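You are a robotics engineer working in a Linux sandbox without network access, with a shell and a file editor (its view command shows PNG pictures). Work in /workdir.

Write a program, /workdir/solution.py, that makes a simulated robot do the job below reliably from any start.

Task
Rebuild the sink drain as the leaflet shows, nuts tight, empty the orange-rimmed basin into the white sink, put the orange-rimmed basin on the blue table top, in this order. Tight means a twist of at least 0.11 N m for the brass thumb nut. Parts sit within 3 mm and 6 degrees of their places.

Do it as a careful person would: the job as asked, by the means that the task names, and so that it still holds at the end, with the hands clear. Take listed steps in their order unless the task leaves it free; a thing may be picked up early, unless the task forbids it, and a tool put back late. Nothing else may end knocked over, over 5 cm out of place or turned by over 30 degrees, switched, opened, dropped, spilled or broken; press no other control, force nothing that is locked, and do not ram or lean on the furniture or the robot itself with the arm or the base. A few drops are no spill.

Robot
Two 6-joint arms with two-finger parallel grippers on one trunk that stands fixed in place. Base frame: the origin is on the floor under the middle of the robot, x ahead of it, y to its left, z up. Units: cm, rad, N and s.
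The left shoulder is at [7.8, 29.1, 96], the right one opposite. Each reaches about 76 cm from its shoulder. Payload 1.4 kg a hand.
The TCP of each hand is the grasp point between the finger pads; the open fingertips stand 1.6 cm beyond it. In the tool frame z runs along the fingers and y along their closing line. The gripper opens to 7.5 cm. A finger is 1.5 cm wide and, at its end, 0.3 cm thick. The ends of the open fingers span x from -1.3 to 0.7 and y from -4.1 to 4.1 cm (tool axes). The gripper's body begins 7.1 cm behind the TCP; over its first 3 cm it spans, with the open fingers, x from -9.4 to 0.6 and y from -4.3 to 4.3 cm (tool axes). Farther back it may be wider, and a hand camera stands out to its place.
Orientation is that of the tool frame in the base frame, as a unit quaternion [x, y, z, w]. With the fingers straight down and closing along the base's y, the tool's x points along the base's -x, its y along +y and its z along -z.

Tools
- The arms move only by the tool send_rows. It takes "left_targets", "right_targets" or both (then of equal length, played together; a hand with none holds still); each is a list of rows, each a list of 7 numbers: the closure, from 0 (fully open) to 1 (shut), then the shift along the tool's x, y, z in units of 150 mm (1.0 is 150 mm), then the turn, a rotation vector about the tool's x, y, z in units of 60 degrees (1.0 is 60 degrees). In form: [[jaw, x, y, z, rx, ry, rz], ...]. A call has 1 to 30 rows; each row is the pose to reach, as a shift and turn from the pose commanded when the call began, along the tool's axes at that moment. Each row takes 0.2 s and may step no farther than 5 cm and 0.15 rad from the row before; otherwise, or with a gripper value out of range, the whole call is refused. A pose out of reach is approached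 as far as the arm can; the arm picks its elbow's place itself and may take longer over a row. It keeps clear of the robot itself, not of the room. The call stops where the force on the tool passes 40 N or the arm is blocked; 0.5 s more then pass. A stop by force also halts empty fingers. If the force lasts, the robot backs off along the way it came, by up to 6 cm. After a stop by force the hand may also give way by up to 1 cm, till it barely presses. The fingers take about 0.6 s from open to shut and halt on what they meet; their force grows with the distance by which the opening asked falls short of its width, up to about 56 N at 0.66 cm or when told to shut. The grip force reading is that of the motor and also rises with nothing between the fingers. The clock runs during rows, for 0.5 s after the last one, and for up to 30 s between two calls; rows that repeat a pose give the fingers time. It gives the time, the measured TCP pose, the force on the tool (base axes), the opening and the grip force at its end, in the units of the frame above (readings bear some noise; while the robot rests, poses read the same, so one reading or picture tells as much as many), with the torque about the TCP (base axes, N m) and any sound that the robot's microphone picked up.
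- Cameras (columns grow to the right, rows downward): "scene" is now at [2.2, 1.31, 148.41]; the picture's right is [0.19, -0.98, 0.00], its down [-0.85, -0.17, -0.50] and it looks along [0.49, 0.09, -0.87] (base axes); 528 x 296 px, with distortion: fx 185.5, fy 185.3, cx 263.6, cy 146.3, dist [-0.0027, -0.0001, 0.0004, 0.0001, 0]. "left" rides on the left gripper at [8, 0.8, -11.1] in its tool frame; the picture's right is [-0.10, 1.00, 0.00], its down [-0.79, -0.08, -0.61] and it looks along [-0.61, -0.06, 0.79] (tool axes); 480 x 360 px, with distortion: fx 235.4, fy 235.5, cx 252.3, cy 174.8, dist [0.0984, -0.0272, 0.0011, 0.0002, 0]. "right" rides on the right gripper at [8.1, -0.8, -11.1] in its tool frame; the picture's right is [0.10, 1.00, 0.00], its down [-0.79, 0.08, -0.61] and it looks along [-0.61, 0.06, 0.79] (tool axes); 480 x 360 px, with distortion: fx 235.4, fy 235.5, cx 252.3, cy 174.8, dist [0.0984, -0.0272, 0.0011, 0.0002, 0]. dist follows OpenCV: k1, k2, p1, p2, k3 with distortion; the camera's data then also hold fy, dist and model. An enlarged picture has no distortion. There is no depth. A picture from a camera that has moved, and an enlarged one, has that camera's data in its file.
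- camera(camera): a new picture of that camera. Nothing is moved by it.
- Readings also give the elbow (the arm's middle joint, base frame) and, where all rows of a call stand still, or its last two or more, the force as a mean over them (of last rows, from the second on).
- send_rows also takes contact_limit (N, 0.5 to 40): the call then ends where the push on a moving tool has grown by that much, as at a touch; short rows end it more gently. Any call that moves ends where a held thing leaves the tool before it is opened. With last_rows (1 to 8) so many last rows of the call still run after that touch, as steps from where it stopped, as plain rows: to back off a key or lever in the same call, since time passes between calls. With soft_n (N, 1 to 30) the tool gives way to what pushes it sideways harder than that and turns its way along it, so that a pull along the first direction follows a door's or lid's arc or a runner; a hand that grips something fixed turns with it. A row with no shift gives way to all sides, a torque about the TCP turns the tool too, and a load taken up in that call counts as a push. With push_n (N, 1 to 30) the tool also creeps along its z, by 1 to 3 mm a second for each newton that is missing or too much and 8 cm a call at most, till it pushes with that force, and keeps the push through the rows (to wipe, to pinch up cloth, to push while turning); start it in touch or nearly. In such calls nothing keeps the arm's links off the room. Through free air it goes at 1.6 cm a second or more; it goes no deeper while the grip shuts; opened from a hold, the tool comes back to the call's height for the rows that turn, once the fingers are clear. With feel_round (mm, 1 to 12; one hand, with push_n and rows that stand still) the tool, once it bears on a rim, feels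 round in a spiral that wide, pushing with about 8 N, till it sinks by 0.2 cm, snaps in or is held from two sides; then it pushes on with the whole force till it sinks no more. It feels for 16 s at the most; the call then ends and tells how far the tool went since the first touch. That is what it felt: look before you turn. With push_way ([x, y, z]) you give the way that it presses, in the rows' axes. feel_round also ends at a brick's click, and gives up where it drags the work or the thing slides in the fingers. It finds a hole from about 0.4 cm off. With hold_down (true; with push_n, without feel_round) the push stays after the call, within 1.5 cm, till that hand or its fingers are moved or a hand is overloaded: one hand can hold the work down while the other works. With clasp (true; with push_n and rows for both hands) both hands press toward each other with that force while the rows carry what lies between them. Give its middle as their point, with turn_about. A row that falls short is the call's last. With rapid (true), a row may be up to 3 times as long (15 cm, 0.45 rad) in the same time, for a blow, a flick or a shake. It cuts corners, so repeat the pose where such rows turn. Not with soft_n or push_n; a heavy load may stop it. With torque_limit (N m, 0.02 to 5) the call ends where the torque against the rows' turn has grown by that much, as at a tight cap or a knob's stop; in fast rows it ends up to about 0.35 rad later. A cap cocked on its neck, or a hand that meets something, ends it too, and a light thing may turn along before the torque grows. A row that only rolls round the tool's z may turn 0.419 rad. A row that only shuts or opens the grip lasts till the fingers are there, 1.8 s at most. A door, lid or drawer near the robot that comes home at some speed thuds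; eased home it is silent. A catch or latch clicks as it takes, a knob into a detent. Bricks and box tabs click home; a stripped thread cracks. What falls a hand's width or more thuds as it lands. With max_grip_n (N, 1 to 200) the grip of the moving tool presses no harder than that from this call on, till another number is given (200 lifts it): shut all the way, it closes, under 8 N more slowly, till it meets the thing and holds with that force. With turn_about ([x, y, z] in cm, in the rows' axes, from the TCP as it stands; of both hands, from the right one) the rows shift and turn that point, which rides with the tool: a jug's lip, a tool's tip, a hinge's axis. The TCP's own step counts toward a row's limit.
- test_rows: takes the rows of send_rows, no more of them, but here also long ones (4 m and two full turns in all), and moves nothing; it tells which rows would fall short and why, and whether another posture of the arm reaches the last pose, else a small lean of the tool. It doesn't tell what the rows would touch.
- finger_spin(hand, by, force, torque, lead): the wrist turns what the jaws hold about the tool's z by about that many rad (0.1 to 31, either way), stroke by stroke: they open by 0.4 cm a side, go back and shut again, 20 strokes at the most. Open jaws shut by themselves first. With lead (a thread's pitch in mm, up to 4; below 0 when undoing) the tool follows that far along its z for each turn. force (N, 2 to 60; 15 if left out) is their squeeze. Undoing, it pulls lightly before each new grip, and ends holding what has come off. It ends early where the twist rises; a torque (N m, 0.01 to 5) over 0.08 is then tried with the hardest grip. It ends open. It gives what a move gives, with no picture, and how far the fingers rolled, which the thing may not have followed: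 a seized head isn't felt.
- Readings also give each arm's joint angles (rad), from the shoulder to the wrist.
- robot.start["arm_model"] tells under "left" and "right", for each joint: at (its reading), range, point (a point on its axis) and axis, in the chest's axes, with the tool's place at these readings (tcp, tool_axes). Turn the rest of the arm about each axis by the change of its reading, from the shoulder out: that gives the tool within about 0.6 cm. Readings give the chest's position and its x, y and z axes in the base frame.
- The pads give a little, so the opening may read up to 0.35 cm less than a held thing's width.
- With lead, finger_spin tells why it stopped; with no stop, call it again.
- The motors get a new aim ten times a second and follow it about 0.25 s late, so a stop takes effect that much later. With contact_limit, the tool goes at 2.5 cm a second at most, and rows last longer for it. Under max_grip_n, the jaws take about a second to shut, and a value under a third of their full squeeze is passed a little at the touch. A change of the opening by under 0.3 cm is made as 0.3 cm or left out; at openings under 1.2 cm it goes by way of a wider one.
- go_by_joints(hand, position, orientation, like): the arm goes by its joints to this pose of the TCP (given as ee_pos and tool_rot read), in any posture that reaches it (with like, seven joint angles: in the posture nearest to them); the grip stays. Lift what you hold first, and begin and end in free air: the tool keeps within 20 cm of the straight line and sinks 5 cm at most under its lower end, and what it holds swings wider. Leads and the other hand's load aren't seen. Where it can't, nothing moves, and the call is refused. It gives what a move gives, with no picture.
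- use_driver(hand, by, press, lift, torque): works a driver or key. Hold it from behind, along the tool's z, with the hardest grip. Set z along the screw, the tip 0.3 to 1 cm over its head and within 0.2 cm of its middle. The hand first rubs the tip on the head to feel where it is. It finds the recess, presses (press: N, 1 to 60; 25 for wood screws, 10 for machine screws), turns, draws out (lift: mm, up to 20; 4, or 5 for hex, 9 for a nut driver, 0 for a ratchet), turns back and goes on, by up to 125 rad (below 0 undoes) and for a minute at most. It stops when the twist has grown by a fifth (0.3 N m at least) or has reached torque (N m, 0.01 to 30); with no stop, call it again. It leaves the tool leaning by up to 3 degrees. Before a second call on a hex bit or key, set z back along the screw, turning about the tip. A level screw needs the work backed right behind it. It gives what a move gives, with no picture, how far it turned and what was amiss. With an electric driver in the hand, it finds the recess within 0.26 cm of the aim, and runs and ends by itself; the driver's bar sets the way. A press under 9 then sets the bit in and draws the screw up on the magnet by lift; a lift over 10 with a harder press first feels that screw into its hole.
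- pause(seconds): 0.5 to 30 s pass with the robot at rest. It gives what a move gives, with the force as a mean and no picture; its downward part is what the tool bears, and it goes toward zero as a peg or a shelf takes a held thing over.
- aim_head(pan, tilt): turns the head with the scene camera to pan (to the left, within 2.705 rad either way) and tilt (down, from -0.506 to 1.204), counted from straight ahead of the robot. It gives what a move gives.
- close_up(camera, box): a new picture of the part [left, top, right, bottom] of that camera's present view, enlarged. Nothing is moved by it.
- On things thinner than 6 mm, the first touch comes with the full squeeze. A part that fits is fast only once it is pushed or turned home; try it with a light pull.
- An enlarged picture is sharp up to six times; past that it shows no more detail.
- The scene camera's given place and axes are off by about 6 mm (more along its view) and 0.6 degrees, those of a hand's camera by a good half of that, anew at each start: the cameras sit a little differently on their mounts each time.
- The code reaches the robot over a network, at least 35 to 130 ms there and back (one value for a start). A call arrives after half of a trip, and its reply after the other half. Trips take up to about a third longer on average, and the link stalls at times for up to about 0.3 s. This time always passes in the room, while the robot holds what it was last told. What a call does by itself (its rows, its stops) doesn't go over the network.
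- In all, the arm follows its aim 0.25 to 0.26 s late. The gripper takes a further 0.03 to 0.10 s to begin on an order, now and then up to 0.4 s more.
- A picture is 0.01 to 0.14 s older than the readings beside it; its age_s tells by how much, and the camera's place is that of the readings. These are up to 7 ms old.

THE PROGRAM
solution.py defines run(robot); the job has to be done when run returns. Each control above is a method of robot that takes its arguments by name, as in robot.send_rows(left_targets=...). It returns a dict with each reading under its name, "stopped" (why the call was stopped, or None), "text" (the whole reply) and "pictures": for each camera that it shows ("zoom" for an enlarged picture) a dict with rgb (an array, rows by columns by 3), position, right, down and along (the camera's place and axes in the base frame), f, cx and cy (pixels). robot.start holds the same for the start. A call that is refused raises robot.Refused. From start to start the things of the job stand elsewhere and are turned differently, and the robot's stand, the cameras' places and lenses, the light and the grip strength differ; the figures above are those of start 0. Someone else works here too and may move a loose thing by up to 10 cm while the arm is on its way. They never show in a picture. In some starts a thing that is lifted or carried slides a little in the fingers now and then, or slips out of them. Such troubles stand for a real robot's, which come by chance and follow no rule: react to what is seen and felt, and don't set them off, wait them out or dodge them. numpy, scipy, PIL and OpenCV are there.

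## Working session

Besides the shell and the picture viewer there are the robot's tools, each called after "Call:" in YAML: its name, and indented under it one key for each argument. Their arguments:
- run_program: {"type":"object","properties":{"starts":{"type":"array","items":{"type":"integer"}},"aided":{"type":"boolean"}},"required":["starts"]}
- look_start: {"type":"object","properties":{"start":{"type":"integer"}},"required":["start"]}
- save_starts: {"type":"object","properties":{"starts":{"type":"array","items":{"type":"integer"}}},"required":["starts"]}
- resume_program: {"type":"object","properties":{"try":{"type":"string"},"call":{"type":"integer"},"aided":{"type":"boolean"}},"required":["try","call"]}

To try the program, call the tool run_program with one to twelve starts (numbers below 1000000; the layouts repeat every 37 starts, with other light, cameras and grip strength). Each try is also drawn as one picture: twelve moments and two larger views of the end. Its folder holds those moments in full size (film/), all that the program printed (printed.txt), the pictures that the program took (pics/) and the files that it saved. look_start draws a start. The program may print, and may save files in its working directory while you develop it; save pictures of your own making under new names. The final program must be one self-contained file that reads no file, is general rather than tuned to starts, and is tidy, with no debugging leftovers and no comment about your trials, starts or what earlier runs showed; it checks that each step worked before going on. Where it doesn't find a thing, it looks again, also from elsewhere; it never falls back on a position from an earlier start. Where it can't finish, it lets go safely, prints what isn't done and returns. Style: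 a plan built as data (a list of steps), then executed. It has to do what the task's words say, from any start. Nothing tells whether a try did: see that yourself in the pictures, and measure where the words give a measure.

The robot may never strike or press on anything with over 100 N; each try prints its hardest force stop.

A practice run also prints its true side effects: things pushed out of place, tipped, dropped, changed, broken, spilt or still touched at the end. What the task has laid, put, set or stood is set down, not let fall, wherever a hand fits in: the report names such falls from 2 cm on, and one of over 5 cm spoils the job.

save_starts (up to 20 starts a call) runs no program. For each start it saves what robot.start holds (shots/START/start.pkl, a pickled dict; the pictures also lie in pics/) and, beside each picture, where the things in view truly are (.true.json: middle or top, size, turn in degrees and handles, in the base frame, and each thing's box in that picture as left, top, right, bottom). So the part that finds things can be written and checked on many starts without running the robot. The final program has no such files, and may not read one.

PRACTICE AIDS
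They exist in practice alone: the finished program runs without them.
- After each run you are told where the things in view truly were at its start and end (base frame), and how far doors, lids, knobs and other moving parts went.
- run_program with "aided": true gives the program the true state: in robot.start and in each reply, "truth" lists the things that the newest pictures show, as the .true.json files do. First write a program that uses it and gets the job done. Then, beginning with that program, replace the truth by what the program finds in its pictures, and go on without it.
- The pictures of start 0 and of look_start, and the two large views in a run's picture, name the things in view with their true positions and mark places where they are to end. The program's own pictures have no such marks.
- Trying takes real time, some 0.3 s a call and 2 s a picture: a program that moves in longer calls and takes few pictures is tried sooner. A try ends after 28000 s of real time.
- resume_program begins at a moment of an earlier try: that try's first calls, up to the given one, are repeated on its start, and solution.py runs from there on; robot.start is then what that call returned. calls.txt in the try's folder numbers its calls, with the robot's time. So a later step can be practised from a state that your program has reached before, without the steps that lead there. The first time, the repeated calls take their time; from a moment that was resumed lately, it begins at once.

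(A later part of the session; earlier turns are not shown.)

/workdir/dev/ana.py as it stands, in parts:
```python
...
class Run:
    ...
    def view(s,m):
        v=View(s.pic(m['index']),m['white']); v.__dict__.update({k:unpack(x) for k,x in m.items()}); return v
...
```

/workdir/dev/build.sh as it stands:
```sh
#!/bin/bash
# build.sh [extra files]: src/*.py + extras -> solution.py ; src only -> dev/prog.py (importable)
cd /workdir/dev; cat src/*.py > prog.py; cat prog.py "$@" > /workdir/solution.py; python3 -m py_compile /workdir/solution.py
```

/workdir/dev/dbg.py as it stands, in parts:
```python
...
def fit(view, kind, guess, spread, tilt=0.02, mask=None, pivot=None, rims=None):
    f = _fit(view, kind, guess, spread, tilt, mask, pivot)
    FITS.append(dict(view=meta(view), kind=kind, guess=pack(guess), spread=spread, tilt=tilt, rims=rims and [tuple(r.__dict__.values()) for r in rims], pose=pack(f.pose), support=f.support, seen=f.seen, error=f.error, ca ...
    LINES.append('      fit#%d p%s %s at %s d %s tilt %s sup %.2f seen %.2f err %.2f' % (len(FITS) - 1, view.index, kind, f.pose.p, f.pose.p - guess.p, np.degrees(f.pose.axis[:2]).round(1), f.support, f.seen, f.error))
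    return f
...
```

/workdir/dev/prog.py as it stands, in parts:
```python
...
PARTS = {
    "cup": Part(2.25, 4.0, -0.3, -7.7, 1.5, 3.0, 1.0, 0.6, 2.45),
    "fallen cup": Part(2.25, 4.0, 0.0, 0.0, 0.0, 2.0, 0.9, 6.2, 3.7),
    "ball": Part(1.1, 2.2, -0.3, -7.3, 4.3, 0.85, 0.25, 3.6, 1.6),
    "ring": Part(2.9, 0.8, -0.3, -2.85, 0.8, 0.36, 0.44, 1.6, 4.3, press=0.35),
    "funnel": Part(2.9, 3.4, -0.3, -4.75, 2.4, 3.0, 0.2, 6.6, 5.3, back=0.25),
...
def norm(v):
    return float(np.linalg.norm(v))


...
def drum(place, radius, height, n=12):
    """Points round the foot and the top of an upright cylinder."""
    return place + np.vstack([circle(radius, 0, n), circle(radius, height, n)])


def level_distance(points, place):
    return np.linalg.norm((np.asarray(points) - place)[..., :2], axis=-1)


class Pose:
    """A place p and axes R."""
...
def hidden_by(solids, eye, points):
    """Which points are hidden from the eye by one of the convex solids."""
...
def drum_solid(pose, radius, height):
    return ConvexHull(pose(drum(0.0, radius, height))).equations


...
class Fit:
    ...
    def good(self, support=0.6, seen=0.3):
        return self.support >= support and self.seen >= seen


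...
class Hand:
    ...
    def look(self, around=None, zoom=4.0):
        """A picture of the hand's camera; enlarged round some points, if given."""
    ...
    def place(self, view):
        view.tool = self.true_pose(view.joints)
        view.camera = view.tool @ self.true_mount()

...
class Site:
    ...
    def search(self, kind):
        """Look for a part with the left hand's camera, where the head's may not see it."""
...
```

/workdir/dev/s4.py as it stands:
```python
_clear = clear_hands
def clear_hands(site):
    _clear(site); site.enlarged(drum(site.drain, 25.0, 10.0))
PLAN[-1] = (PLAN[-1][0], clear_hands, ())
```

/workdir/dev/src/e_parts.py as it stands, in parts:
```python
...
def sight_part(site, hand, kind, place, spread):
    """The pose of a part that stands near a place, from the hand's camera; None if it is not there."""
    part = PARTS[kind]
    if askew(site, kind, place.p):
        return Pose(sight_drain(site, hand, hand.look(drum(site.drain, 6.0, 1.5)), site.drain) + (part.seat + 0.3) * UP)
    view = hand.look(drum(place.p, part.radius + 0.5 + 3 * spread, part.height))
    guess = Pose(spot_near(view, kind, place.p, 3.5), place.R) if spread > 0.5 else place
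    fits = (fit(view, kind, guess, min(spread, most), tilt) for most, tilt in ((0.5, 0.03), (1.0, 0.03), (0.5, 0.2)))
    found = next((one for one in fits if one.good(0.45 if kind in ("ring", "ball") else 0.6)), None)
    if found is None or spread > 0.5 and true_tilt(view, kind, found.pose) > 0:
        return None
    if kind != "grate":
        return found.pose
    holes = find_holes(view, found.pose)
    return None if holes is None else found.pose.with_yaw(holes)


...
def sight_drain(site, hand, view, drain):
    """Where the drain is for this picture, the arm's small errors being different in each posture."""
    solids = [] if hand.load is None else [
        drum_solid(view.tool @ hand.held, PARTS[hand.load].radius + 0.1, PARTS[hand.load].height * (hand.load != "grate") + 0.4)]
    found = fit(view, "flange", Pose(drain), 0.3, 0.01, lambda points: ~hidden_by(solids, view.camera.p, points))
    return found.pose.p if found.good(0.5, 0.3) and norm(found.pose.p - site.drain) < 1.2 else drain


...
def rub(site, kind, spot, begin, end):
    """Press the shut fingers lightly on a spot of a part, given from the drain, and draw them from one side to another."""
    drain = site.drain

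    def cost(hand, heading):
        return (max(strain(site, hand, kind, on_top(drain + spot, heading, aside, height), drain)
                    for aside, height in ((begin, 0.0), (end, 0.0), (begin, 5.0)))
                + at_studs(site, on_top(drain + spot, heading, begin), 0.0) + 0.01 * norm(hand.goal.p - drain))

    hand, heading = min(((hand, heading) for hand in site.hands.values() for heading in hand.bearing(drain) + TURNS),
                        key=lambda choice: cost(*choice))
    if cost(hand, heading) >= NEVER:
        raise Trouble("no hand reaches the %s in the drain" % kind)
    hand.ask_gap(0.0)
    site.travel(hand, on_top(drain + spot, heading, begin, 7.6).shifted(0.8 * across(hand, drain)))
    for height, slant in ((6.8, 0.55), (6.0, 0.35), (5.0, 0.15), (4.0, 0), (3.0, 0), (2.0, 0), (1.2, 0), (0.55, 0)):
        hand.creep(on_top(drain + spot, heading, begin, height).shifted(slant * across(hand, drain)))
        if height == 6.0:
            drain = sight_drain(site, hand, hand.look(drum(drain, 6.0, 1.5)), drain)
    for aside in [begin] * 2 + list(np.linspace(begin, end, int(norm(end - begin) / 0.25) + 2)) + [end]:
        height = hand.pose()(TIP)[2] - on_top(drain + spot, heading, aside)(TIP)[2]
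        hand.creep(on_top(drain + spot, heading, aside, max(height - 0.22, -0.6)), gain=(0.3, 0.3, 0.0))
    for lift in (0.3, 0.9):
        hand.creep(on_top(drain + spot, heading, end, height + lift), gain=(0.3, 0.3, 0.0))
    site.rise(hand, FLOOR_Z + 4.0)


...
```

```bash
cd /workdir/dev; grep -n "def creep" -A26 src/c_hand.py; cat > h3.py <<'EOF'
import re,glob,sys
import numpy as np
np.set_printoptions(precision=2,suppress=True,linewidth=200)
num=lambda s:np.array([float(x) for x in s.split()])
for d in sorted(sum([glob.glob('/workdir/runs/%s_start*'%r) for r in sys.argv[1:]],[])):
    cur=None
    for l in open(d+'/lines.txt'):
        m=re.search(r'> roll_ball  \[(.*?)\]',l)
        if m: cur=[]; off=num(m.group(1))[:2]
        m=re.search(r'creep (\w) tip \[(.*?)\] miss \[(.*?)\].*ball\[(.*?)\]',l)
        if m and cur is not None: cur.append((m.group(1),num(m.group(2)),num(m.group(3)),num(m.group(4))))
        if '< roll_ball' in l and cur and len(cur)>6:
            h=cur[0][0]; o=cur[-1][1][:2]-[6,30 if h=='l' else -30]; o/=np.linalg.norm(o); A=np.array([o,[-o[1],o[0]]])
            print(d[-3:],h,'off',A@off,'miss end',A@cur[-3][2][:2],'%.2f'%cur[-3][2][2],'summiss',A@sum(c[2][:2] for c in cur[8:-2]),'jump',A@(cur[-2][1]-cur[-3][1])[:2],'dz %.2f'%(cur[-2][1]-cur[-3][1])[2],'ball roll',A@(cur[-3][3]-cur[7][3])[:2],'back',A@(cur[-1][3]-cur[-3][3])[:2]); cur=None
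EOF
python3 h3.py 053 055
```

```text
201:    def creep(self, pose, point=TIP, gain=(0.5, 0.5, 0.5)):
202-        """A short step to a pose; what a point of the hand then falls short goes into the next command."""
203-        if not self.move(pose, 2.5):
204-            raise Trouble("the %s hand was stopped" % self.name)
205-        miss = pose(point) - self.pose()(point)
206-        self.lag += np.clip(miss, -0.6, 0.6) * gain
207-        return miss
208-
209-    def ask_gap(self, gap):
210-        """Give the fingers a new opening with the next move."""
211-        self.closure = float(np.clip(1 - gap / FULL_GAP, 0, 1))
212-
213-    def set_gap(self, gap, rows=2, **options):
214-        self.ask_gap(gap)
215-        return self.send([self.aim] * rows, **options)
216-
217-    def holds(self):
218-        """Whether something keeps the fingers from the opening that was asked for."""
219-        return self.load is not None and abs(self.gap - FULL_GAP * (1 - self.closure)) > 0.17
220-
221-
222-class Link:
223-    """The robot, with its latest readings."""
224-
225-    def __init__(self, robot):
226-        self.robot, self.first, self.last = robot, robot.start, robot.start
227-
t82 l off [ 0.31 -0.28] miss end [-0.06 -0.06] -0.24 summiss [-0.81 -0.34] jump [-0.19 -0.  ] dz 0.02 ball roll [-0.18  0.37] back [-0.08 -0.06]
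t83 l off [-0.28 -0.  ] miss end [-0.08 -0.07] -0.20 summiss [-1.66  0.06] jump [-0.46 -0.06] dz -0.04 ball roll [0.28 0.03] back [-0.22  0.05]
t84 l off [0.51 0.46] miss end [-0.18  0.02] -0.21 summiss [-1.12 -0.02] jump [-0.22 -0.05] dz 0.14 ball roll [-0.06 -0.28] back [-0.31 -0.08]
t85 r off [-0.78  0.19] miss end [-0.21  0.04] -0.22 summiss [-2.08  0.1 ] jump [-0.61  0.06] dz 0.14 ball roll [ 0.7  -0.18] back [-0.36 -0.02]
t85 r off [-0.46  0.03] miss end [-0.32  0.06] -0.23 summiss [-1.83  0.21] jump [-0.67  0.07] dz 0.01 ball roll [ 0.67 -0.05] back [-0.22  0.02]
t86 l off [-0.65 -0.15] miss end [-0.12  0.06] -0.21 summiss [-2.23  0.04] jump [-0.46 -0.03] dz 0.01 ball roll [0.62 0.11] back [-0.22 -0.01]
t87 l off [-0.69  0.4 ] miss end [-0.22  0.14] -0.21 summiss [-2.07  0.73] jump [-0.65  0.13] dz 0.05 ball roll [ 0.7 -0.4] back [-0.41  0.11]
t87 l off [-0.25 -0.01] miss end [-0.21  0.05] -0.18 summiss [-1.65  0.22] jump [-0.68  0.07] dz -0.08 ball roll [0.45 0.03] back [-0.36  0.02]
t88 l off [-0.39 -0.07] miss end [-0.12  0.05] -0.20 summiss [-1.85  0.13] jump [-0.47  0.04] dz -0.03 ball roll [0.38 0.15] back [-0.22 -0.03]
t89 r off [-0.61 -0.04] miss end [-0.24 -0.01] -0.24 summiss [-2.25  0.1 ] jump [-0.65 -0.01] dz -0.01 ball roll [0.78 0.08] back [-0.36 -0.  ]
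115 r off [ 0.22 -0.3 ] miss end [-0.14 -0.05] -0.20 summiss [-0.85  0.06] jump [-0.3  -0.07] dz 0.04 ball roll [-0.06  0.36] back [-0.13 -0.05]
115 r off [0.01 0.22] miss end [-0.22  0.07] -0.21 summiss [-0.85 -0.01] jump [-0.56  0.07] dz -0.09 ball roll [ 0.1  -0.26] back [-0.22 -0.01]
115 r off [-0.16 -0.19] miss end [-0.43 -0.11] -0.24 summiss [-1.95 -0.2 ] jump [-0.83 -0.09] dz -0.08 ball roll [0.35 0.28] back [-0.45 -0.02]
115 r off [-0.27  0.12] miss end [-0.15  0.05] -0.22 summiss [-1.65  0.34] jump [-0.65  0.03] dz -0.06 ball roll [ 0.32 -0.26] back [-0.31  0.03]
115 r off [-0.27 -0.18] miss end [-0.43 -0.11] -0.25 summiss [-1.83 -0.27] jump [-0.87 -0.07] dz -0.05 ball roll [0.44 0.24] back [-0.45 -0.02]
115 r off [-0.28  0.09] miss end [-0.2   0.02] -0.24 summiss [-1.52  0.2 ] jump [-0.39  0.02] dz 0.00 ball roll [ 0.36 -0.16] back [-0.22 -0.01]
116 r off [-0.08 -0.21] miss end [-0.12 -0.15] -0.21 summiss [-1.21 -0.49] jump [-0.4  -0.13] dz -0.04 ball roll [0.04 0.31] back [-0.22 -0.  ]
116 r off [-0.23  0.15] miss end [-0.2 -0. ] -0.21 summiss [-1.49  0.  ] jump [-0.65  0.01] dz -0.04 ball roll [ 0.36 -0.17] back [-0.36 -0.05]
116 r off [-0.21 -0.08] miss end [-0.35  0.02] -0.20 summiss [-1.83 -0.01] jump [-0.65  0.01] dz -0.04 ball roll [0.49 0.09] back [-0.36 -0.05]
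116 r off [-0.13  0.07] miss end [-0.23  0.11] -0.16 summiss [-1.33  0.13] jump [-0.56  0.05] dz -0.04 ball roll [ 0.27 -0.13] back [-0.31  0.04]
116 r off [-0.16 -0.14] miss end [-0.18  0.08] -0.18 summiss [-1.42  0.02] jump [-0.61  0.05] dz -0.08 ball roll [0.18 0.14] back [-0.36 -0.05]
116 r off [-0.3  -0.01] miss end [-0.25  0.04] -0.22 summiss [-1.45 -0.03] jump [-0.63 -0.07] dz -0.09 ball roll [0.45 0.  ] back [-0.22 -0.  ]
117 l off [ 0.48 -0.21] miss end [-0.13 -0.03] -0.22 summiss [-0.86 -0.16] jump [-0.38 -0.  ] dz 0.00 ball roll [-0.06  0.08] back [-0.22 -0.05]
117 l off [ 0.14 -0.13] miss end [-0.16 -0.04] -0.19 summiss [-1.05  0.01] jump [-0.55 -0.02] dz -0.05 ball roll [-0.11  0.3 ] back [-0.3  -0.11]
117 l off [-0.24  0.06] miss end [-0.32  0.14] -0.20 summiss [-1.55  0.46] jump [-0.77  0.07] dz 0.00 ball roll [ 0.41 -0.18] back [-0.42  0.04]
117 l off [-0.22 -0.05] miss end [-0.29  0.01] -0.23 summiss [-1.79  0.11] jump [-0.76 -0.02] dz -0.04 ball roll [0.37 0.18] back [-0.36 -0.04]
117 l off [-0.25  0.01] miss end [-0.35  0.01] -0.20 summiss [-1.89 -0.04] jump [-0.95  0.03] dz -0.05 ball roll [ 0.42 -0.04] back [-0.5  -0.02]
117 l off [-0.28  0.01] miss end [-0.23 -0.01] -0.18 summiss [-1.98  0.08] jump [-0.7  -0.19] dz 0.04 ball roll [ 0.42 -0.04] back [-0.42  0.04]
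117 l off [-0.29 -0.01] miss end [-0.15 -0.01] -0.22 summiss [-1.67  0.25] jump [-0.52 -0.06] dz -0.05 ball roll [0.5  0.02] back [-0.28  0.03]
118 r off [0.33 0.64] miss end [ 0.06 -0.01] -0.03 summiss [-0.54 -0.07] jump [-0.01 -0.1 ] dz 0.03 ball roll [-0.1  -0.17] back [-0.05 -0.09]
118 r off [0.08 0.67] miss end [-0.02  0.03] -0.25 summiss [-1.07  0.29] jump [-0.23  0.06] dz -0.02 ball roll [-0.09 -0.53] back [-0.14 -0.03]
120 r off [0.49 0.05] miss end [-0.14  0.  ] -0.23 summiss [-1.05  0.19] jump [-0.36 -0.  ] dz 0.03 ball roll [-0.28 -0.06] back [-0.22  0.02]
121 l off [-0.39 -0.3 ] miss end [-0.23 -0.03] -0.21 summiss [-2.11 -0.32] jump [-0.78  0.04] dz -0.05 ball roll [0.58 0.39] back [-0.36  0.  ]
121 l off [-0.13  0.23] miss end [-0.14  0.  ] -0.19 summiss [-1.79  0.03] jump [-0.66  0.01] dz 0.01 ball roll [ 0.22 -0.33] back [-0.42  0.08]
121 l off [-0.22 -0.05] miss end [-0.29 -0.05] -0.19 summiss [-1.89  0.09] jump [-0.83  0.02] dz -0.03 ball roll [0.3  0.08] back [-0.36 -0.  ]
121 l off [-0.45 -0.  ] miss end [-0.11  0.01] -0.23 summiss [-1.97 -0.14] jump [-0.54 -0.01] dz -0.02 ball roll [0.58 0.03] back [-0.36 -0.  ]
122 r off [-0.51  0.18] miss end [-0.07  0.05] -0.20 summiss [-2.18  0.62] jump [-0.54  0.1 ] dz 0.09 ball roll [ 0.57 -0.2 ] back [-0.22  0.01]
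```

```bash
cd /workdir/dev; python3 - <<'EOF'
p='src/e_parts.py'; s=open(p).read()
s=s.replace('''            drain = sight_drain(site, hand, hand.look(drum(drain, 6.0, 1.5)), drain)
    for aside in [begin] * 2''','''            drain = sight_drain(site, hand, hand.look(drum(drain, 6.0, 1.5)), drain)
    free_lag = hand.lag.copy()
    for aside in [begin] * 2''')
s=s.replace('''gain=(0.3, 0.3, 0.0))
    for lift in (0.3, 0.9):''','''gain=(0.3, 0.3, 0.0))
    hand.lag += 0.6 * (free_lag - hand.lag)     # the press bends the arm outward, and it springs back
    for lift in (0.3, 0.9):''')
s=s.replace('''    fits = (fit(view, kind, guess, min(spread, most), tilt) for most, tilt in ((0.5, 0.03), (1.0, 0.03), (0.5, 0.2)))
    found = next((one for one in fits if one.good(0.45 if kind in ("ring", "ball") else 0.6)), None)
''','''    others = [drum_solid(Pose(foot), PARTS[other].radius, PARTS[other].height)
              for other, foot in site.loose if level_distance(foot, place.p) > part.radius + 1.5]
    fits = (fit(view, kind, guess, min(spread, most), tilt, lambda points: ~hidden_by(others, view.camera.p, points))
            for most, tilt in ((0.5, 0.03), (1.0, 0.03), (0.5, 0.2)))
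    found = next((one for one in fits if one.good(0.45 if kind in ("ring", "ball") or spread < 0.5 else 0.6)), None)
''')
open(p,'w').write(s)
EOF
./build.sh dbg.py wrap.py s4.py; grep -v "fit#" ../runs/055_start122/lines.txt | sed -n '/===== put in the float/,/roll_ball/p' | cut -c1-220 | head -40; grep "p2[679] ball\|p30 ball\|p3[23] ball" ../runs/055_start122/lines.txt
```

```text
[77 135s p24] ===== put in the float ball and centre it
[80 143s p25] survey grate[49.1 21.1] sieve[48.8 11.3] funnel[27.3 15.5] ring[50.2 41.5] ball[21.2 15.7] nut[23. 32.] nut[33.8 19.1] ball[21.4 16.  75.1] y162.0 t0
[80 143s p25] > take  ball 4 [ 41.3  -10.51  67.  ]
[80 143s p25] < best_hand  ball P[21.19 15.69 74.  ] t0.00 [ 41.3  -10.51  67.  ] = (R (2.78 2.85 0.55))  ball[21.4 16.  75.1] y162.0 t0
[83 157s p26] < true_tilt p26 ball P[21.31 15.76 74.71] t0.00 = 0.00  ball[21.4 16.  75.1] y162.0 t0
[83 157s p26] < sight_part  R ball P[21.19 15.69 74.  ] t0.00 1.00 = P[21.31 15.76 74.71] t0.00  ball[21.4 16.  75.1] y162.0 t0
[84 158s p26] creep r tip [21.73 15.63 79.36] miss [-0.05 -0.   -0.25] F [0. 0. 0.] gap 3.56  ball[21.4 16.  75.1] y162.0 t0
[85 159s p26] creep r tip [21.62 15.8  78.57] miss [-0.18 -0.09 -0.26] F [ 1. -2.  1.] gap 3.56  ball[21.4 16.  75.1] y162.0 t0
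[86 160s p26] creep r tip [21.32 15.69 77.68] miss [-0.07  0.08  0.03] F [-0. -0. -0.] gap 3.56  ball[21.4 16.  75.1] y162.0 t0
[87 160s p27] < sight_part  R ball P[21.31 15.76 74.71] t0.00 0.30 = None  ball[21.4 16.  75.1] y162.0 t0
[87 160s p27] TROUBLE the ball is not where it was seen ball[21.4 16.  75.1] y162.0 t0
[87 160s p27] > let_go  L 96.40
[87 160s p27] < let_go = None  ball[21.4 16.  75.1] y162.0 t0
[87 160s p27] > let_go  R 79.71
[88 161s p27] < let_go = None  ball[21.4 16.  75.1] y162.0 t0
[91 174s p28] survey grate[49.1 21.1] sieve[48.8 11.3] funnel[27.3 15.5] ring[50.2 41.4] ball[21.2 15.7] nut[23. 32.] nut[33.8 19.1] ball[21.4 16.  75.1] y162.0 t0
[91 174s p28] > take  ball 4 [ 41.3  -10.51  67.  ]
[91 174s p28] < best_hand  ball P[21.19 15.7  74.  ] t0.00 [ 41.3  -10.51  67.  ] = (R (3.73 2.65 0.60))  ball[21.4 16.  75.1] y162.0 t0
[94 188s p29] < true_tilt p29 ball P[21.07 15.87 74.48] t0.01 = 0.00  ball[21.4 16.  75.1] y162.0 t0
[94 188s p29] < sight_part  R ball P[21.19 15.7  74.  ] t0.00 1.00 = P[21.07 15.87 74.48] t0.01  ball[21.4 16.  75.1] y162.0 t0
[95 189s p29] creep r tip [21.53 15.8  79.16] miss [-0.1  -0.01 -0.27] F [-2. -3. -0.] gap 3.56  ball[21.4 16.  75.1] y162.0 t0
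[96 190s p29] creep r tip [21.12 15.74 78.06] miss [0.06 0.13 0.02] F [2. 1. 0.] gap 3.56  ball[21.4 16.  75.1] y162.0 t0
[97 191s p29] creep r tip [21.04 16.06 77.57] miss [-0.04 -0.13 -0.08] F [-0.  0. -0.] gap 3.56  ball[21.4 16.  75.1] y162.0 t0
[98 191s p30] < sight_part  R ball P[21.07 15.87 74.48] t0.01 0.30 = None  ball[21.4 16.  75.1] y162.0 t0
[98 191s p30] TROUBLE the ball is not where it was seen ball[21.4 16.  75.1] y162.0 t0
[98 191s p30] > let_go  L 96.40
[98 191s p30] < let_go = None  ball[21.4 16.  75.1] y162.0 t0
[98 191s p30] > let_go  R 79.48
[99 192s p30] < let_go = None  ball[21.4 16.  75.1] y162.0 t0
[102 205s p31] survey grate[49.1 21.1] sieve[48.8 11.3] funnel[27.3 15.5] ring[50.2 41.4] ball[21.2 15.7] nut[23. 32.] nut[33.8 19.1] ball[21.4 16.  75.1] y162.0 t0
[102 205s p31] > take  ball 4 [ 41.3  -10.51  67.  ]
[102 205s p31] < best_hand  ball P[21.19 15.69 74.  ] t0.00 [ 41.3  -10.51  67.  ] = (R (4.26 0.05 -0.05))  ball[21.4 16.  75.1] y162.0 t0
[105 217s p32] < true_tilt p32 ball P[21.17 15.72 74.23] t0.00 = 0.00  ball[21.4 16.  75.1] y162.0 t0
[105 217s p32] < sight_part  R ball P[21.19 15.69 74.  ] t0.00 1.00 = P[21.17 15.72 74.23] t0.00  ball[21.4 16.  75.1] y162.0 t0
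[106 219s p32] creep r tip [21.58 15.35 78.34] miss [0.04 0.17 0.29] F [-2. -4. -0.] gap 3.56  ball[21.4 16.  75.1] y162.0 t0
[107 220s p32] creep r tip [21.55 15.68 78.12] miss [-0.17 -0.08 -0.29] F [ 1.  2. -0.] gap 3.56  ball[21.4 16.  75.1] y162.0 t0
[108 221s p32] creep r tip [21.29 15.6  77.44] miss [-0.1   0.07 -0.21] F [ 0. -1.  0.] gap 3.56  ball[21.4 16.  75.1] y162.0 t0
[109 222s p32] creep r tip [21.11 15.7  76.85] miss [-0.06  0.01 -0.12] F [-1. -0. -0.] gap 3.56  ball[21.4 16.  75.1] y162.0 t0
[110 223s p32] creep r tip [21.05 15.79 76.02] miss [-0.   -0.08 -0.12] F [1. 1. 1.] gap 3.56  ball[21.4 16.  75.1] y162.0 t0
[111 224s p32] creep r tip [21.01 15.76 75.14] miss [ 0.04 -0.05 -0.06] F [ 2. -0.  1.] gap 3.56  ball[21.4 16.  75.1] y162.0 t0
      fit#29 p26 ball at [20.72 15.88 74.34] d [ 1.26 -0.24  0.34] tilt [ 0.3 -0.1] sup 0.44 seen 1.00 err 0.40
      fit#30 p26 ball at [21.31 15.76 74.71] d [ 1.86 -0.36  0.71] tilt [ 0.1 -0. ] sup 0.52 seen 1.00 err 0.16
[83 157s p26] < true_tilt p26 ball P[21.31 15.76 74.71] t0.00 = 0.00  ball[21.4 16.  75.1] y162.0 t0
      fit#31 p27 ball at [21.36 15.78 74.76] d [0.05 0.02 0.05] tilt [ 0.1 -0. ] sup 0.40 seen 1.00 err 0.29
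      fit#32 p27 ball at [21.36 15.78 74.76] d [0.05 0.02 0.05] tilt [ 0.1 -0. ] sup 0.40 seen 1.00 err 0.29
      fit#33 p27 ball at [21.34 15.77 74.76] d [0.03 0.01 0.05] tilt [1.  0.3] sup 0.40 seen 1.00 err 0.36
      fit#34 p29 ball at [21.07 15.87 74.48] d [ 1.35 -0.38  0.48] tilt [ 0.3 -0.1] sup 0.52 seen 1.00 err 0.29
[94 188s p29] < true_tilt p29 ball P[21.07 15.87 74.48] t0.01 = 0.00  ball[21.4 16.  75.1] y162.0 t0
      fit#35 p30 ball at [21.2  15.88 74.61] d [0.13 0.01 0.13] tilt [ 0.4 -0.1] sup 0.31 seen 1.00 err 0.41
      fit#36 p30 ball at [21.2  15.88 74.61] d [0.13 0.01 0.13] tilt [ 0.4 -0.1] sup 0.31 seen 1.00 err 0.41
      fit#37 p30 ball at [21.13 15.89 74.59] d [0.06 0.02 0.11] tilt [1.7 0.5] sup 0.31 seen 1.00 err 0.36
      fit#38 p32 ball at [21.17 15.72 74.23] d [-0.06 -0.04  0.23] tilt [-0. -0.] sup 0.83 seen 1.00 err 0.43
[105 217s p32] < true_tilt p32 ball P[21.17 15.72 74.23] t0.00 = 0.00  ball[21.4 16.  75.1] y162.0 t0
      fit#39 p33 ball at [21.06 15.47 75.54] d [0. 0. 0.] tilt [0.5 0.6] sup 0.00 seen 0.00 err inf
      fit#40 p33 ball at [21.06 15.47 75.54] d [0. 0. 0.] tilt [0.5 0.6] sup 0.00 seen 0.00 err inf
```

```bash
cd /workdir/dev; sed -n 140,355p src/a_base.py; cat src/c_hand.py
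```

```text
    def __matmul__(self, other):
        return Pose(self.p + self.R @ other.p, self.R @ other.R)

    def __call__(self, points):
        return np.asarray(points, float) @ self.R.T + self.p

    def inverse(self):
        return Pose(-self.R.T @ self.p, self.R.T)

    def shifted(self, by):
        return Pose(self.p + by, self.R)

    def turned(self, R, about):
        return Pose(about + R @ (self.p - about), R @ self.R)

    def steps_to(self, other, length, angle):
        """Even steps to another pose, none longer or turning more than given."""
        shift, rotation = other.p - self.p, turn_of(other.R @ self.R.T)
        count = int(max(norm(shift) / length, norm(rotation) / angle)) + 1
        return [Pose(self.p + shift * k / count, turn(rotation * k / count) @ self.R) for k in range(1, count)] + [other]

    @property
    def axis(self):
        return self.R[:, 2]

    @property
    def tilt(self):
        return float(np.arccos(np.clip(self.R[2, 2], -1, 1)))

    @property
    def yaw(self):
        return float(np.arctan2(self.R[1, 0], self.R[0, 0]))

    def with_yaw(self, yaw):
        return Pose(self.p, swing(UP, self.axis) @ rot_z(yaw))


# ------------------------------------------------------------------ kinematics

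SIDE = {"left": 1, "right": -1}
JOINT_LOW = np.array([-2.583, -1.536, 0.035, -1.536, 0.035, -2.059])
JOINT_HIGH = np.array([3.019, 2.059, 3.054, 1.536, 3.107, 2.059])
JOINT_GIVE = np.array([1 / 80] * 3 + [1 / 10] * 3)      # rad for each N m
SHOULDER_OUT = 2.0
UPPER_ARM = 26.4
FOREARM = np.array([24.5, 0.0, 6.0])
WRIST_LINK = 7.4
WRIST_TO_TCP = np.array([-4.4, 0.0, -16.63])
FINGERS_DOWN = np.diag([-1.0, 1.0, -1.0])
STRAIGHT_ELBOW = np.arctan2(FOREARM[2], FOREARM[0])


def arm_root(side):
    return np.array([6.0, 30.0 * side, 96.0])


def chain(side, q):
    """The joints' places and axes, and the tool's pose, at joint angles q."""
    R = rot_z(-side * q[0])
    points = [arm_root(side)]
    points.append(points[-1] + SHOULDER_OUT * R[:, 0])
    points.append(points[-1] + R @ rot_y(q[1]) @ (UPPER_ARM * UP))
    points.append(points[-1] + R @ rot_y(q[1] + q[2] - np.pi / 2) @ FOREARM)
    axes = [-side * UP, R[:, 1], R[:, 1], R[:, 1]]
    R = R @ rot_y(q[1] + q[2] + q[3] - np.pi)
    points += [points[-1] - WRIST_LINK * R[:, 2]] * 2
    axes.append(side * R[:, 0])
    R = R @ rot_x(side * (q[4] - np.pi / 2))
    axes.append(side * R[:, 2])
    R = R @ rot_z(side * q[5])
    return np.array(points), np.array(axes), Pose(points[-1] + R @ WRIST_TO_TCP, R @ FINGERS_DOWN)


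def wrist_points(side, q):
    """The middles of the wrist's motors."""
    points, axes, _ = chain(side, q)
    return np.array([points[3], points[4], points[4] + 5.0 * side * axes[4]])


def forward(side, q):
    return chain(side, q)[2]


def inverse(side, pose):
    """The joint angles that give the tool this pose, or None."""
    R = pose.R @ FINGERS_DOWN
    wrist = pose.p - R @ WRIST_TO_TCP - arm_root(side)
    heading = np.arctan2(wrist[1], wrist[0])
    R = rot_z(-heading) @ R
    pitch, roll, spin = np.arctan2(R[0, 2], R[2, 2]), np.arcsin(np.clip(-R[1, 2], -1, 1)), np.arctan2(R[1, 0], R[1, 1])
    out = np.hypot(wrist[0], wrist[1]) - SHOULDER_OUT + WRIST_LINK * np.sin(pitch)
    up = wrist[2] + WRIST_LINK * np.cos(pitch)
    fore = norm(FOREARM)
    cosine = (out ** 2 + up ** 2 - UPPER_ARM ** 2 - fore ** 2) / (2 * UPPER_ARM * fore)
    if abs(cosine) > 1:
        return None
    bend = np.arccos(cosine)
    shoulder = np.arctan2(out, up) - np.arctan2(fore * np.sin(bend), UPPER_ARM + fore * cosine)
    elbow = bend + STRAIGHT_ELBOW
    return np.array([-side * heading, shoulder, elbow, pitch + np.pi - shoulder - elbow,
                     side * roll + np.pi / 2, side * spin])


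def joint_room(q):
    """How far the joints are from their ends and the elbow from being straight."""
    if q is None:
        return -1.0
    return float(min((q - JOINT_LOW).min(), (JOINT_HIGH - q).min(), 0.5 * (q[2] - STRAIGHT_ELBOW - 0.15)))


def weight_moments(side, q):
    """Roughly what the arm's own weight loads each joint with, in N m."""
    points, axes, tool = chain(side, q)
    places = np.array([points[1], (points[1] + points[2]) / 2, (points[2] + points[3]) / 2, points[3], points[4],
                       (2 * points[4] + tool.p) / 3])
    masses = np.array([0.0, 1.4, 1.0, 0.45, 0.4, 0.8])
    beyond = np.cumsum(masses[::-1])[::-1]
    lever = np.cumsum((masses[:, None] * places)[::-1], 0)[::-1] - beyond[:, None] * points
    return 0.098 * (lever[:, 0] * axes[:, 1] - lever[:, 1] * axes[:, 0])


def hand_axes(heading, lean):
    """Fingers down, closing across the heading, their tips leaning along it."""
    return rot_z(heading) @ rot_y(-lean) @ FINGERS_DOWN


def heading_of(pose):
    return float(np.arctan2(-pose.R[0, 1], pose.R[1, 1]))


# ------------------------------------------------------------------ the gripper's shape

FULL_GAP = 7.5
TIP = np.array([0.0, 0.0, 1.6])         # middle of the fingers' ends, in the tool frame
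FINGER_SECTIONS = [(1.6, -0.65, 0.7, 0.3), (0.1, -2.05, 0.71, 0.5), (-0.9, -2.95, 0.72, 0.72),
                   (-3.4, -5.3, 0.78, 1.6), (-6.7, -9.5, 0.85, 2.4)]        # z, x from, x to, thickness


def finger_corners(gap, which):
    return np.array([[x, which * (gap / 2 + t), z] for z, x0, x1, thick in FINGER_SECTIONS
                     for x in (x0, x1) for t in (0, thick)])


@lru_cache(None)
def hand_solids(gap):
    """The fingers and the gripper's body as convex solids: rows of planes, in the tool frame."""
    body = [[x, y, z] for x in (-9.6, 0.9) for y in (-6.5, 6.5) for z in (-6.7, -16.0)]
    solids = [np.array(body)]
    for which in (-1, 1):
        corners = finger_corners(gap, which)
        solids += [corners[:12], corners[8:]]
    return [ConvexHull(s).equations for s in solids]


def hidden_by(solids, eye, points):
    """Which points are hidden from the eye by one of the convex solids."""
    hidden = np.zeros(len(points), bool)
    for planes in solids:
        start = planes[:, :3] @ eye + planes[:, 3] - 0.04
        slope = (points - eye) @ planes[:, :3].T
        reach = -start / np.where(np.abs(slope) < 1e-9, 1e-9, slope)
        enter = np.where(slope < 0, reach, -np.inf).max(1)
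        leave = np.where(slope >= 0, reach, np.inf).min(1)
        hidden |= (enter < leave) & (enter < 1) & (leave > 0)
    return hidden


def drum_solid(pose, radius, height):
    return ConvexHull(pose(drum(0.0, radius, height))).equations


@lru_cache(None)
def finger_points(gap):
    """Points along the fingers' edges, in the tool frame."""
    points = []
    for which in (-1, 1):
        corners = finger_corners(gap, which).reshape(-1, 4, 3)
        points += [a + share * (b - a) for a, b in zip(corners, corners[1:]) for share in (0, 0.2, 0.4, 0.6, 0.8)]
    return np.vstack(points)


BODY_POINTS = np.array([[x, y, z] for x in (-9.6, -4.4, 0.9) for y in (-6.5, -3, 0, 3, 6.5) for z in (-6.7, -9.5)]
                       + [[8 + x, y, z - 11.1] for x, z in ((1.5, 0), (-1.5, 0), (0, 1.4)) for y in (-2.1, 0, 2.1)])
HAND_POINTS = np.vstack([finger_points(4.0)[::3], BODY_POINTS])
CHEST = np.array([16.2, 43.1, 85.7])    # front, side and top of the beam that carries the arms


def body_clearance(pose):
    """How far the hand keeps from the robot's chest and shoulders."""
    points = pose(HAND_POINTS)
    shoulder = arm_root(np.sign(pose.p[1]))
    return float(min((np.abs(points) - CHEST).max(1).min(),
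                     np.maximum(level_distance(points, shoulder) - 5.5, points[:, 2] - 101.0).min()))


def past_chest(eye, point):
    """How far a point lies beyond what the chest hides from an eye."""
    if eye[0] > CHEST[0] or abs(eye[1] + point[1]) / 2 > CHEST[1] + 3:
        return 9.0
    return float(point[0] - CHEST[0] - (CHEST[0] - eye[0]) * (CHEST[2] - point[2]) / max(eye[2] - CHEST[2], 0.5))


def finger_middle(lean, height):
    """How far the middle of a leaning finger lies ahead of its end, at a height above that end."""
    c, s = np.cos(lean), np.sin(lean)
    back = -(0.7 + s * height) / c
    front = 0.65 * c + (0.93 * c - s) * max(0.0, height - 0.65 * s) / (c + 0.93 * s)
    return (back + front) / 2


def grip_pose(kind, heading, lean):
    """The tool's pose on an upright part, from that part's foot."""
    part = PARTS[kind]
    ends = max(part.ends + 2.4 * max(0.0, part.touch - 0.5) * max(0.0, -lean), 0.12 + 0.7 * abs(np.sin(lean)))
    ahead = -finger_middle(lean, max(0.1, part.touch + part.ends - ends))
    return Pose(ahead * rot_z(heading)[:, 0] + ends * UP, hand_axes(heading, lean)) @ Pose(-TIP - (part.back, 0, 0))

# ------------------------------------------------------------------ an arm with its hand and camera

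class Hand:
    """Moves one arm in true coordinates, and learns how these differ from its readings."""

    # joint zeros, shift of the whole arm, give under weight, camera's shift and turn
    SPREAD = np.r_[0.03, 0.03, 0.03, 0.06, 0.06, 0.08, [2.0] * 3, 0.002, 0.003, 0.01, 0.01, [0.4] * 3, [0.006] * 3]

    def __init__(self, link, name):
        self.link, self.name, self.side = link, name, SIDE[name]
        self.errors = np.zeros(len(self.SPREAD))
        self.mount = self.reading().inverse() @ View(link.first["pictures"][name]).read
        self.white = None
        self.sightings = []
        self.tip_in_camera = None
        self.closure = float(np.clip(1 - self.gap / FULL_GAP, 0, 1))
        self.load = self.held = None            # what it holds, and that thing's pose in the tool frame
        self.failed = []                        # poses at which the work on the present part went wrong
        self.command = self.aim = self.reading()
        self.goal = self.pose()
        self.lag = np.zeros(3)                  # added to the commanded place, to make up for friction

    # ---- readings and the model

    def reading(self):
        last = self.link.last
        return Pose(last[self.name + "_ee_pos"], Rotation.from_quat(last[self.name + "_tool_rot"]).as_matrix())

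    @property
    def gap(self):
        return float(self.link.last[self.name + "_finger_gap"])

    @property
    def grip_force(self):
        return float(self.link.last[self.name + "_grasp_force"])

    @property
    def force(self):
        return np.array(self.link.last[self.name + "_force"], float)

    def joints(self):
        return np.delete(np.array(self.link.last[self.name + "_joint angles"], float), 2)

    def joints_at(self, reading):
        """Joint angles for a pose near the present one, also where the elbow is nearly straight."""
        q = self.joints()
        for _ in range(4):
            points, axes, pose = chain(self.side, q)
            jacobian = np.vstack([np.cross(axes, pose.p - points).T, 20 * axes.T])
            miss = np.r_[reading.p - pose.p, 20 * turn_of(reading.R @ pose.R.T)]
            q = q + np.linalg.solve(jacobian.T @ jacobian + 0.01 * np.eye(6), jacobian.T @ miss)
        return q

    def joint_errors(self, moments, errors):
        return errors[:6] + np.r_[0, errors[9:13] * moments[1:5], 0]

    def true_pose(self, q, errors=None, moments=None):
        errors = self.errors if errors is None else errors
        moments = weight_moments(self.side, q) if moments is None else moments
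        return forward(self.side, q + self.joint_errors(moments, errors)).shifted(errors[6:9])

    def true_mount(self, errors=None):
        errors = self.errors if errors is None else errors
        return Pose(self.mount.p + errors[13:16], turn(errors[16:19]) @ self.mount.R)

    def pose(self):
        return self.true_pose(self.joints_at(self.reading()))

    def joints_for(self, pose):
        q = inverse(self.side, pose.shifted(-self.errors[6:9]))
        return None if q is None else q - self.joint_errors(weight_moments(self.side, q), self.errors)

    def room(self, pose):
        """Above 0 where the arm can take the pose; about 0.3 is ample."""
        q = self.joints_for(pose)
        room = joint_room(q)
        if room < -0.1 or pose.p[0] > 38:
            return room
        return min(room, (body_clearance(forward(self.side, q)) - 0.5) / 10)

    def bearing(self, point):
        """The heading from the arm's root to a point."""
        return float(np.arctan2(point[1] - 30.0 * self.side, point[0] - 6.0))

    # ---- pictures and calibration

    def look(self, around=None, zoom=4.0):
        """A picture of the hand's camera; enlarged round some points, if given."""
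        if around is None:
            view = View(self.link.picture(self.name), self.white)
        else:
            whole = View(self.link.first["pictures"][self.name])
            whole.camera = self.pose() @ self.true_mount()
            view = View(self.link.picture(self.name, whole.box_round(around, zoom)), self.white)
        view.joints = self.joints_at(view.read @ self.mount.inverse())
        view.solids = hand_solids(round(self.gap, 1))
        self.place(view)
        return view

    def place(self, view):
        view.tool = self.true_pose(view.joints)
        view.camera = view.tool @ self.true_mount()

    def find_tips(self):
        """Measure where the fingers' ends are for the camera, from two openings.  True if these agree."""
        seen = []
        for gap in (2.0, FULL_GAP):
            self.set_gap(gap, rows=3)
            view = self.look(self.pose()([[0.7, y, z] for y in (-4.8, 4.8) for z in (3.5, -1.0)]))
            for which in (-1, 1):
                end = finger_corner(view, which, self.gap)
                if end is None:
                    return False
                seen.append((which, self.gap, (end - view.middle) / view.focal))

        def misses(x):
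            ends = np.array([x[:3] + self.mount.R.T @ [0.7, which * (gap / 2 + x[3]), 0.0]
                             for which, gap, _ in seen])
            slant = np.array([[0, which * gap / 2 * x[4]] for which, gap, _ in seen])
            return np.r_[(ends[:, :2] + slant - ends[:, 2:] * [ray for *_, ray in seen]).ravel(), (x[3] - 0.3) * 0.1]

        found = least_squares(misses, np.r_[self.mount.inverse()(TIP), 0.3, 0.0])
        if np.abs(found.fun).max() > 0.04 or norm(self.mount(found.x[:3]) - TIP) > 1.6:
            return False
        self.tip_in_camera = found.x[:3]
        return True

    def note(self, view, drain, studs):
        """Keep a sighting of the drain, with the direction of its studs if they were seen."""
        unmodelled = np.diag([0.12, 0.12, 0.12, 0.006, 0.006]) ** 2
        covariance = np.linalg.inv(drain.weight / 4 + np.diag([1e-3, 1e-3, 1e-3, 1.0, 1.0])) + unmodelled
        whiten = np.diag([0.0] * 5 + [0.0 if studs is None else 100.0])
        whiten[:5, :5] = np.linalg.inv(np.linalg.cholesky(covariance))
        seen = view.camera.inverse() @ drain.pose.with_yaw(0.0 if studs is None else studs - np.pi / 2)
        self.sightings.append((view.joints, weight_moments(self.side, view.joints), seen, whiten))

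    def calibrate(self, drain):
        """Fit the arm's errors to all sightings so far."""
        home = inverse(self.side, Pose([35.0, 15.0 * self.side, 85.0], FINGERS_DOWN))
        home_moments, home_place = weight_moments(self.side, home), forward(self.side, home).p

        def misses(x):
            errors = x * self.SPREAD
            mount = self.true_mount(errors)
            out = [x, (self.true_pose(home, errors, home_moments).p - home_place) / [1.6, 1.6, 0.6]]
            if self.tip_in_camera is not None:
                out.append((mount(self.tip_in_camera) - TIP) / 0.01)
            for q, moments, seen, whiten in self.sightings:
                thing = self.true_pose(q, errors, moments) @ mount @ seen
                out.append(whiten @ np.r_[thing.p - drain, -thing.axis[1], thing.axis[0], thing.yaw])
            return np.concatenate(out)

        self.errors = least_squares(misses, self.errors / self.SPREAD, loss="soft_l1", f_scale=2.0,
                                    max_nfev=15).x * self.SPREAD
        self.goal = self.pose()

    # ---- moving

    def send(self, readings, **options):
        """Send poses, given as they should read, to the arm.  True if none was cut short."""
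        commands = [self.command]
        for self.aim in readings:
            commands += commands[-1].steps_to(self.aim.shifted(self.lag), 4.8, 0.145)
        for first in range(1, len(commands), 30):
            steps = [self.command.inverse() @ command for command in commands[first:first + 30]]
            rows = [[self.closure] + np.r_[step.p / 15, turn_of(step.R) * 3 / np.pi].tolist() for step in steps]
            reply = self.link.call("send_rows", **{self.name + "_targets": rows}, **options)
            if reply["stopped"] or "out of reach" in reply["text"]:
                self.command = self.aim = self.reading()
                self.goal, self.lag = self.pose(), np.zeros(3)
                return False
            self.command = commands[first + len(steps) - 1]
        return True

    def reading_for(self, pose):
        q = self.joints_for(pose)
        if q is None:
            raise Trouble("a pose is out of the %s arm's reach" % self.name)
        return forward(self.side, q)

    def follow(self, poses, speed=12.0, rest=0, **options):
        """Go through true poses on straight lines, at speed cm/s."""
        readings = [self.aim]
        for pose in poses:
            readings += readings[-1].steps_to(self.reading_for(pose), 0.2 * speed, min(0.13, 0.015 * speed))
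        self.goal = poses[-1]
        return self.send(readings[1:] + readings[-1:] * rest, **options)

    def move(self, pose, speed=12.0, rest=0, **options):
        return self.follow([pose], speed, rest, **options)

    def way_to(self, pose):
        """The poses that the hand passes when all joints turn evenly to a pose."""
        start, end = self.joints_at(self.aim), self.joints_for(pose)
        if joint_room(end) < -0.05:
            raise Trouble("a pose is out of the %s arm's reach" % self.name)
        count = int(max(np.abs(end - start).max() / 0.08, norm(pose.p - self.goal.p) / 2.5)) + 1
        return [self.true_pose(start + (end - start) * k / count) for k in range(1, count)] + [pose]

    def creep(self, pose, point=TIP, gain=(0.5, 0.5, 0.5)):
        """A short step to a pose; what a point of the hand then falls short goes into the next command."""
        if not self.move(pose, 2.5):
            raise Trouble("the %s hand was stopped" % self.name)
        miss = pose(point) - self.pose()(point)
        self.lag += np.clip(miss, -0.6, 0.6) * gain
        return miss

    def ask_gap(self, gap):
        """Give the fingers a new opening with the next move."""
        self.closure = float(np.clip(1 - gap / FULL_GAP, 0, 1))

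    def set_gap(self, gap, rows=2, **options):
        self.ask_gap(gap)
        return self.send([self.aim] * rows, **options)

    def holds(self):
        """Whether something keeps the fingers from the opening that was asked for."""
        return self.load is not None and abs(self.gap - FULL_GAP * (1 - self.closure)) > 0.17


class Link:
    """The robot, with its latest readings."""

    def __init__(self, robot):
        self.robot, self.first, self.last = robot, robot.start, robot.start

    def call(self, control, **arguments):
        try:
            reply = getattr(self.robot, control)(**arguments)
        except self.robot.Refused as refusal:
            raise Trouble("%s was refused: %s" % (control, refusal)) from None
        if "left_ee_pos" in reply:
            self.last = reply
        return reply

    def picture(self, camera, box=None):
        if box is None:
            return self.call("camera", camera=camera)["pictures"][camera]
        return self.call("close_up", camera=camera, box=box)["pictures"]["zoom"]
```

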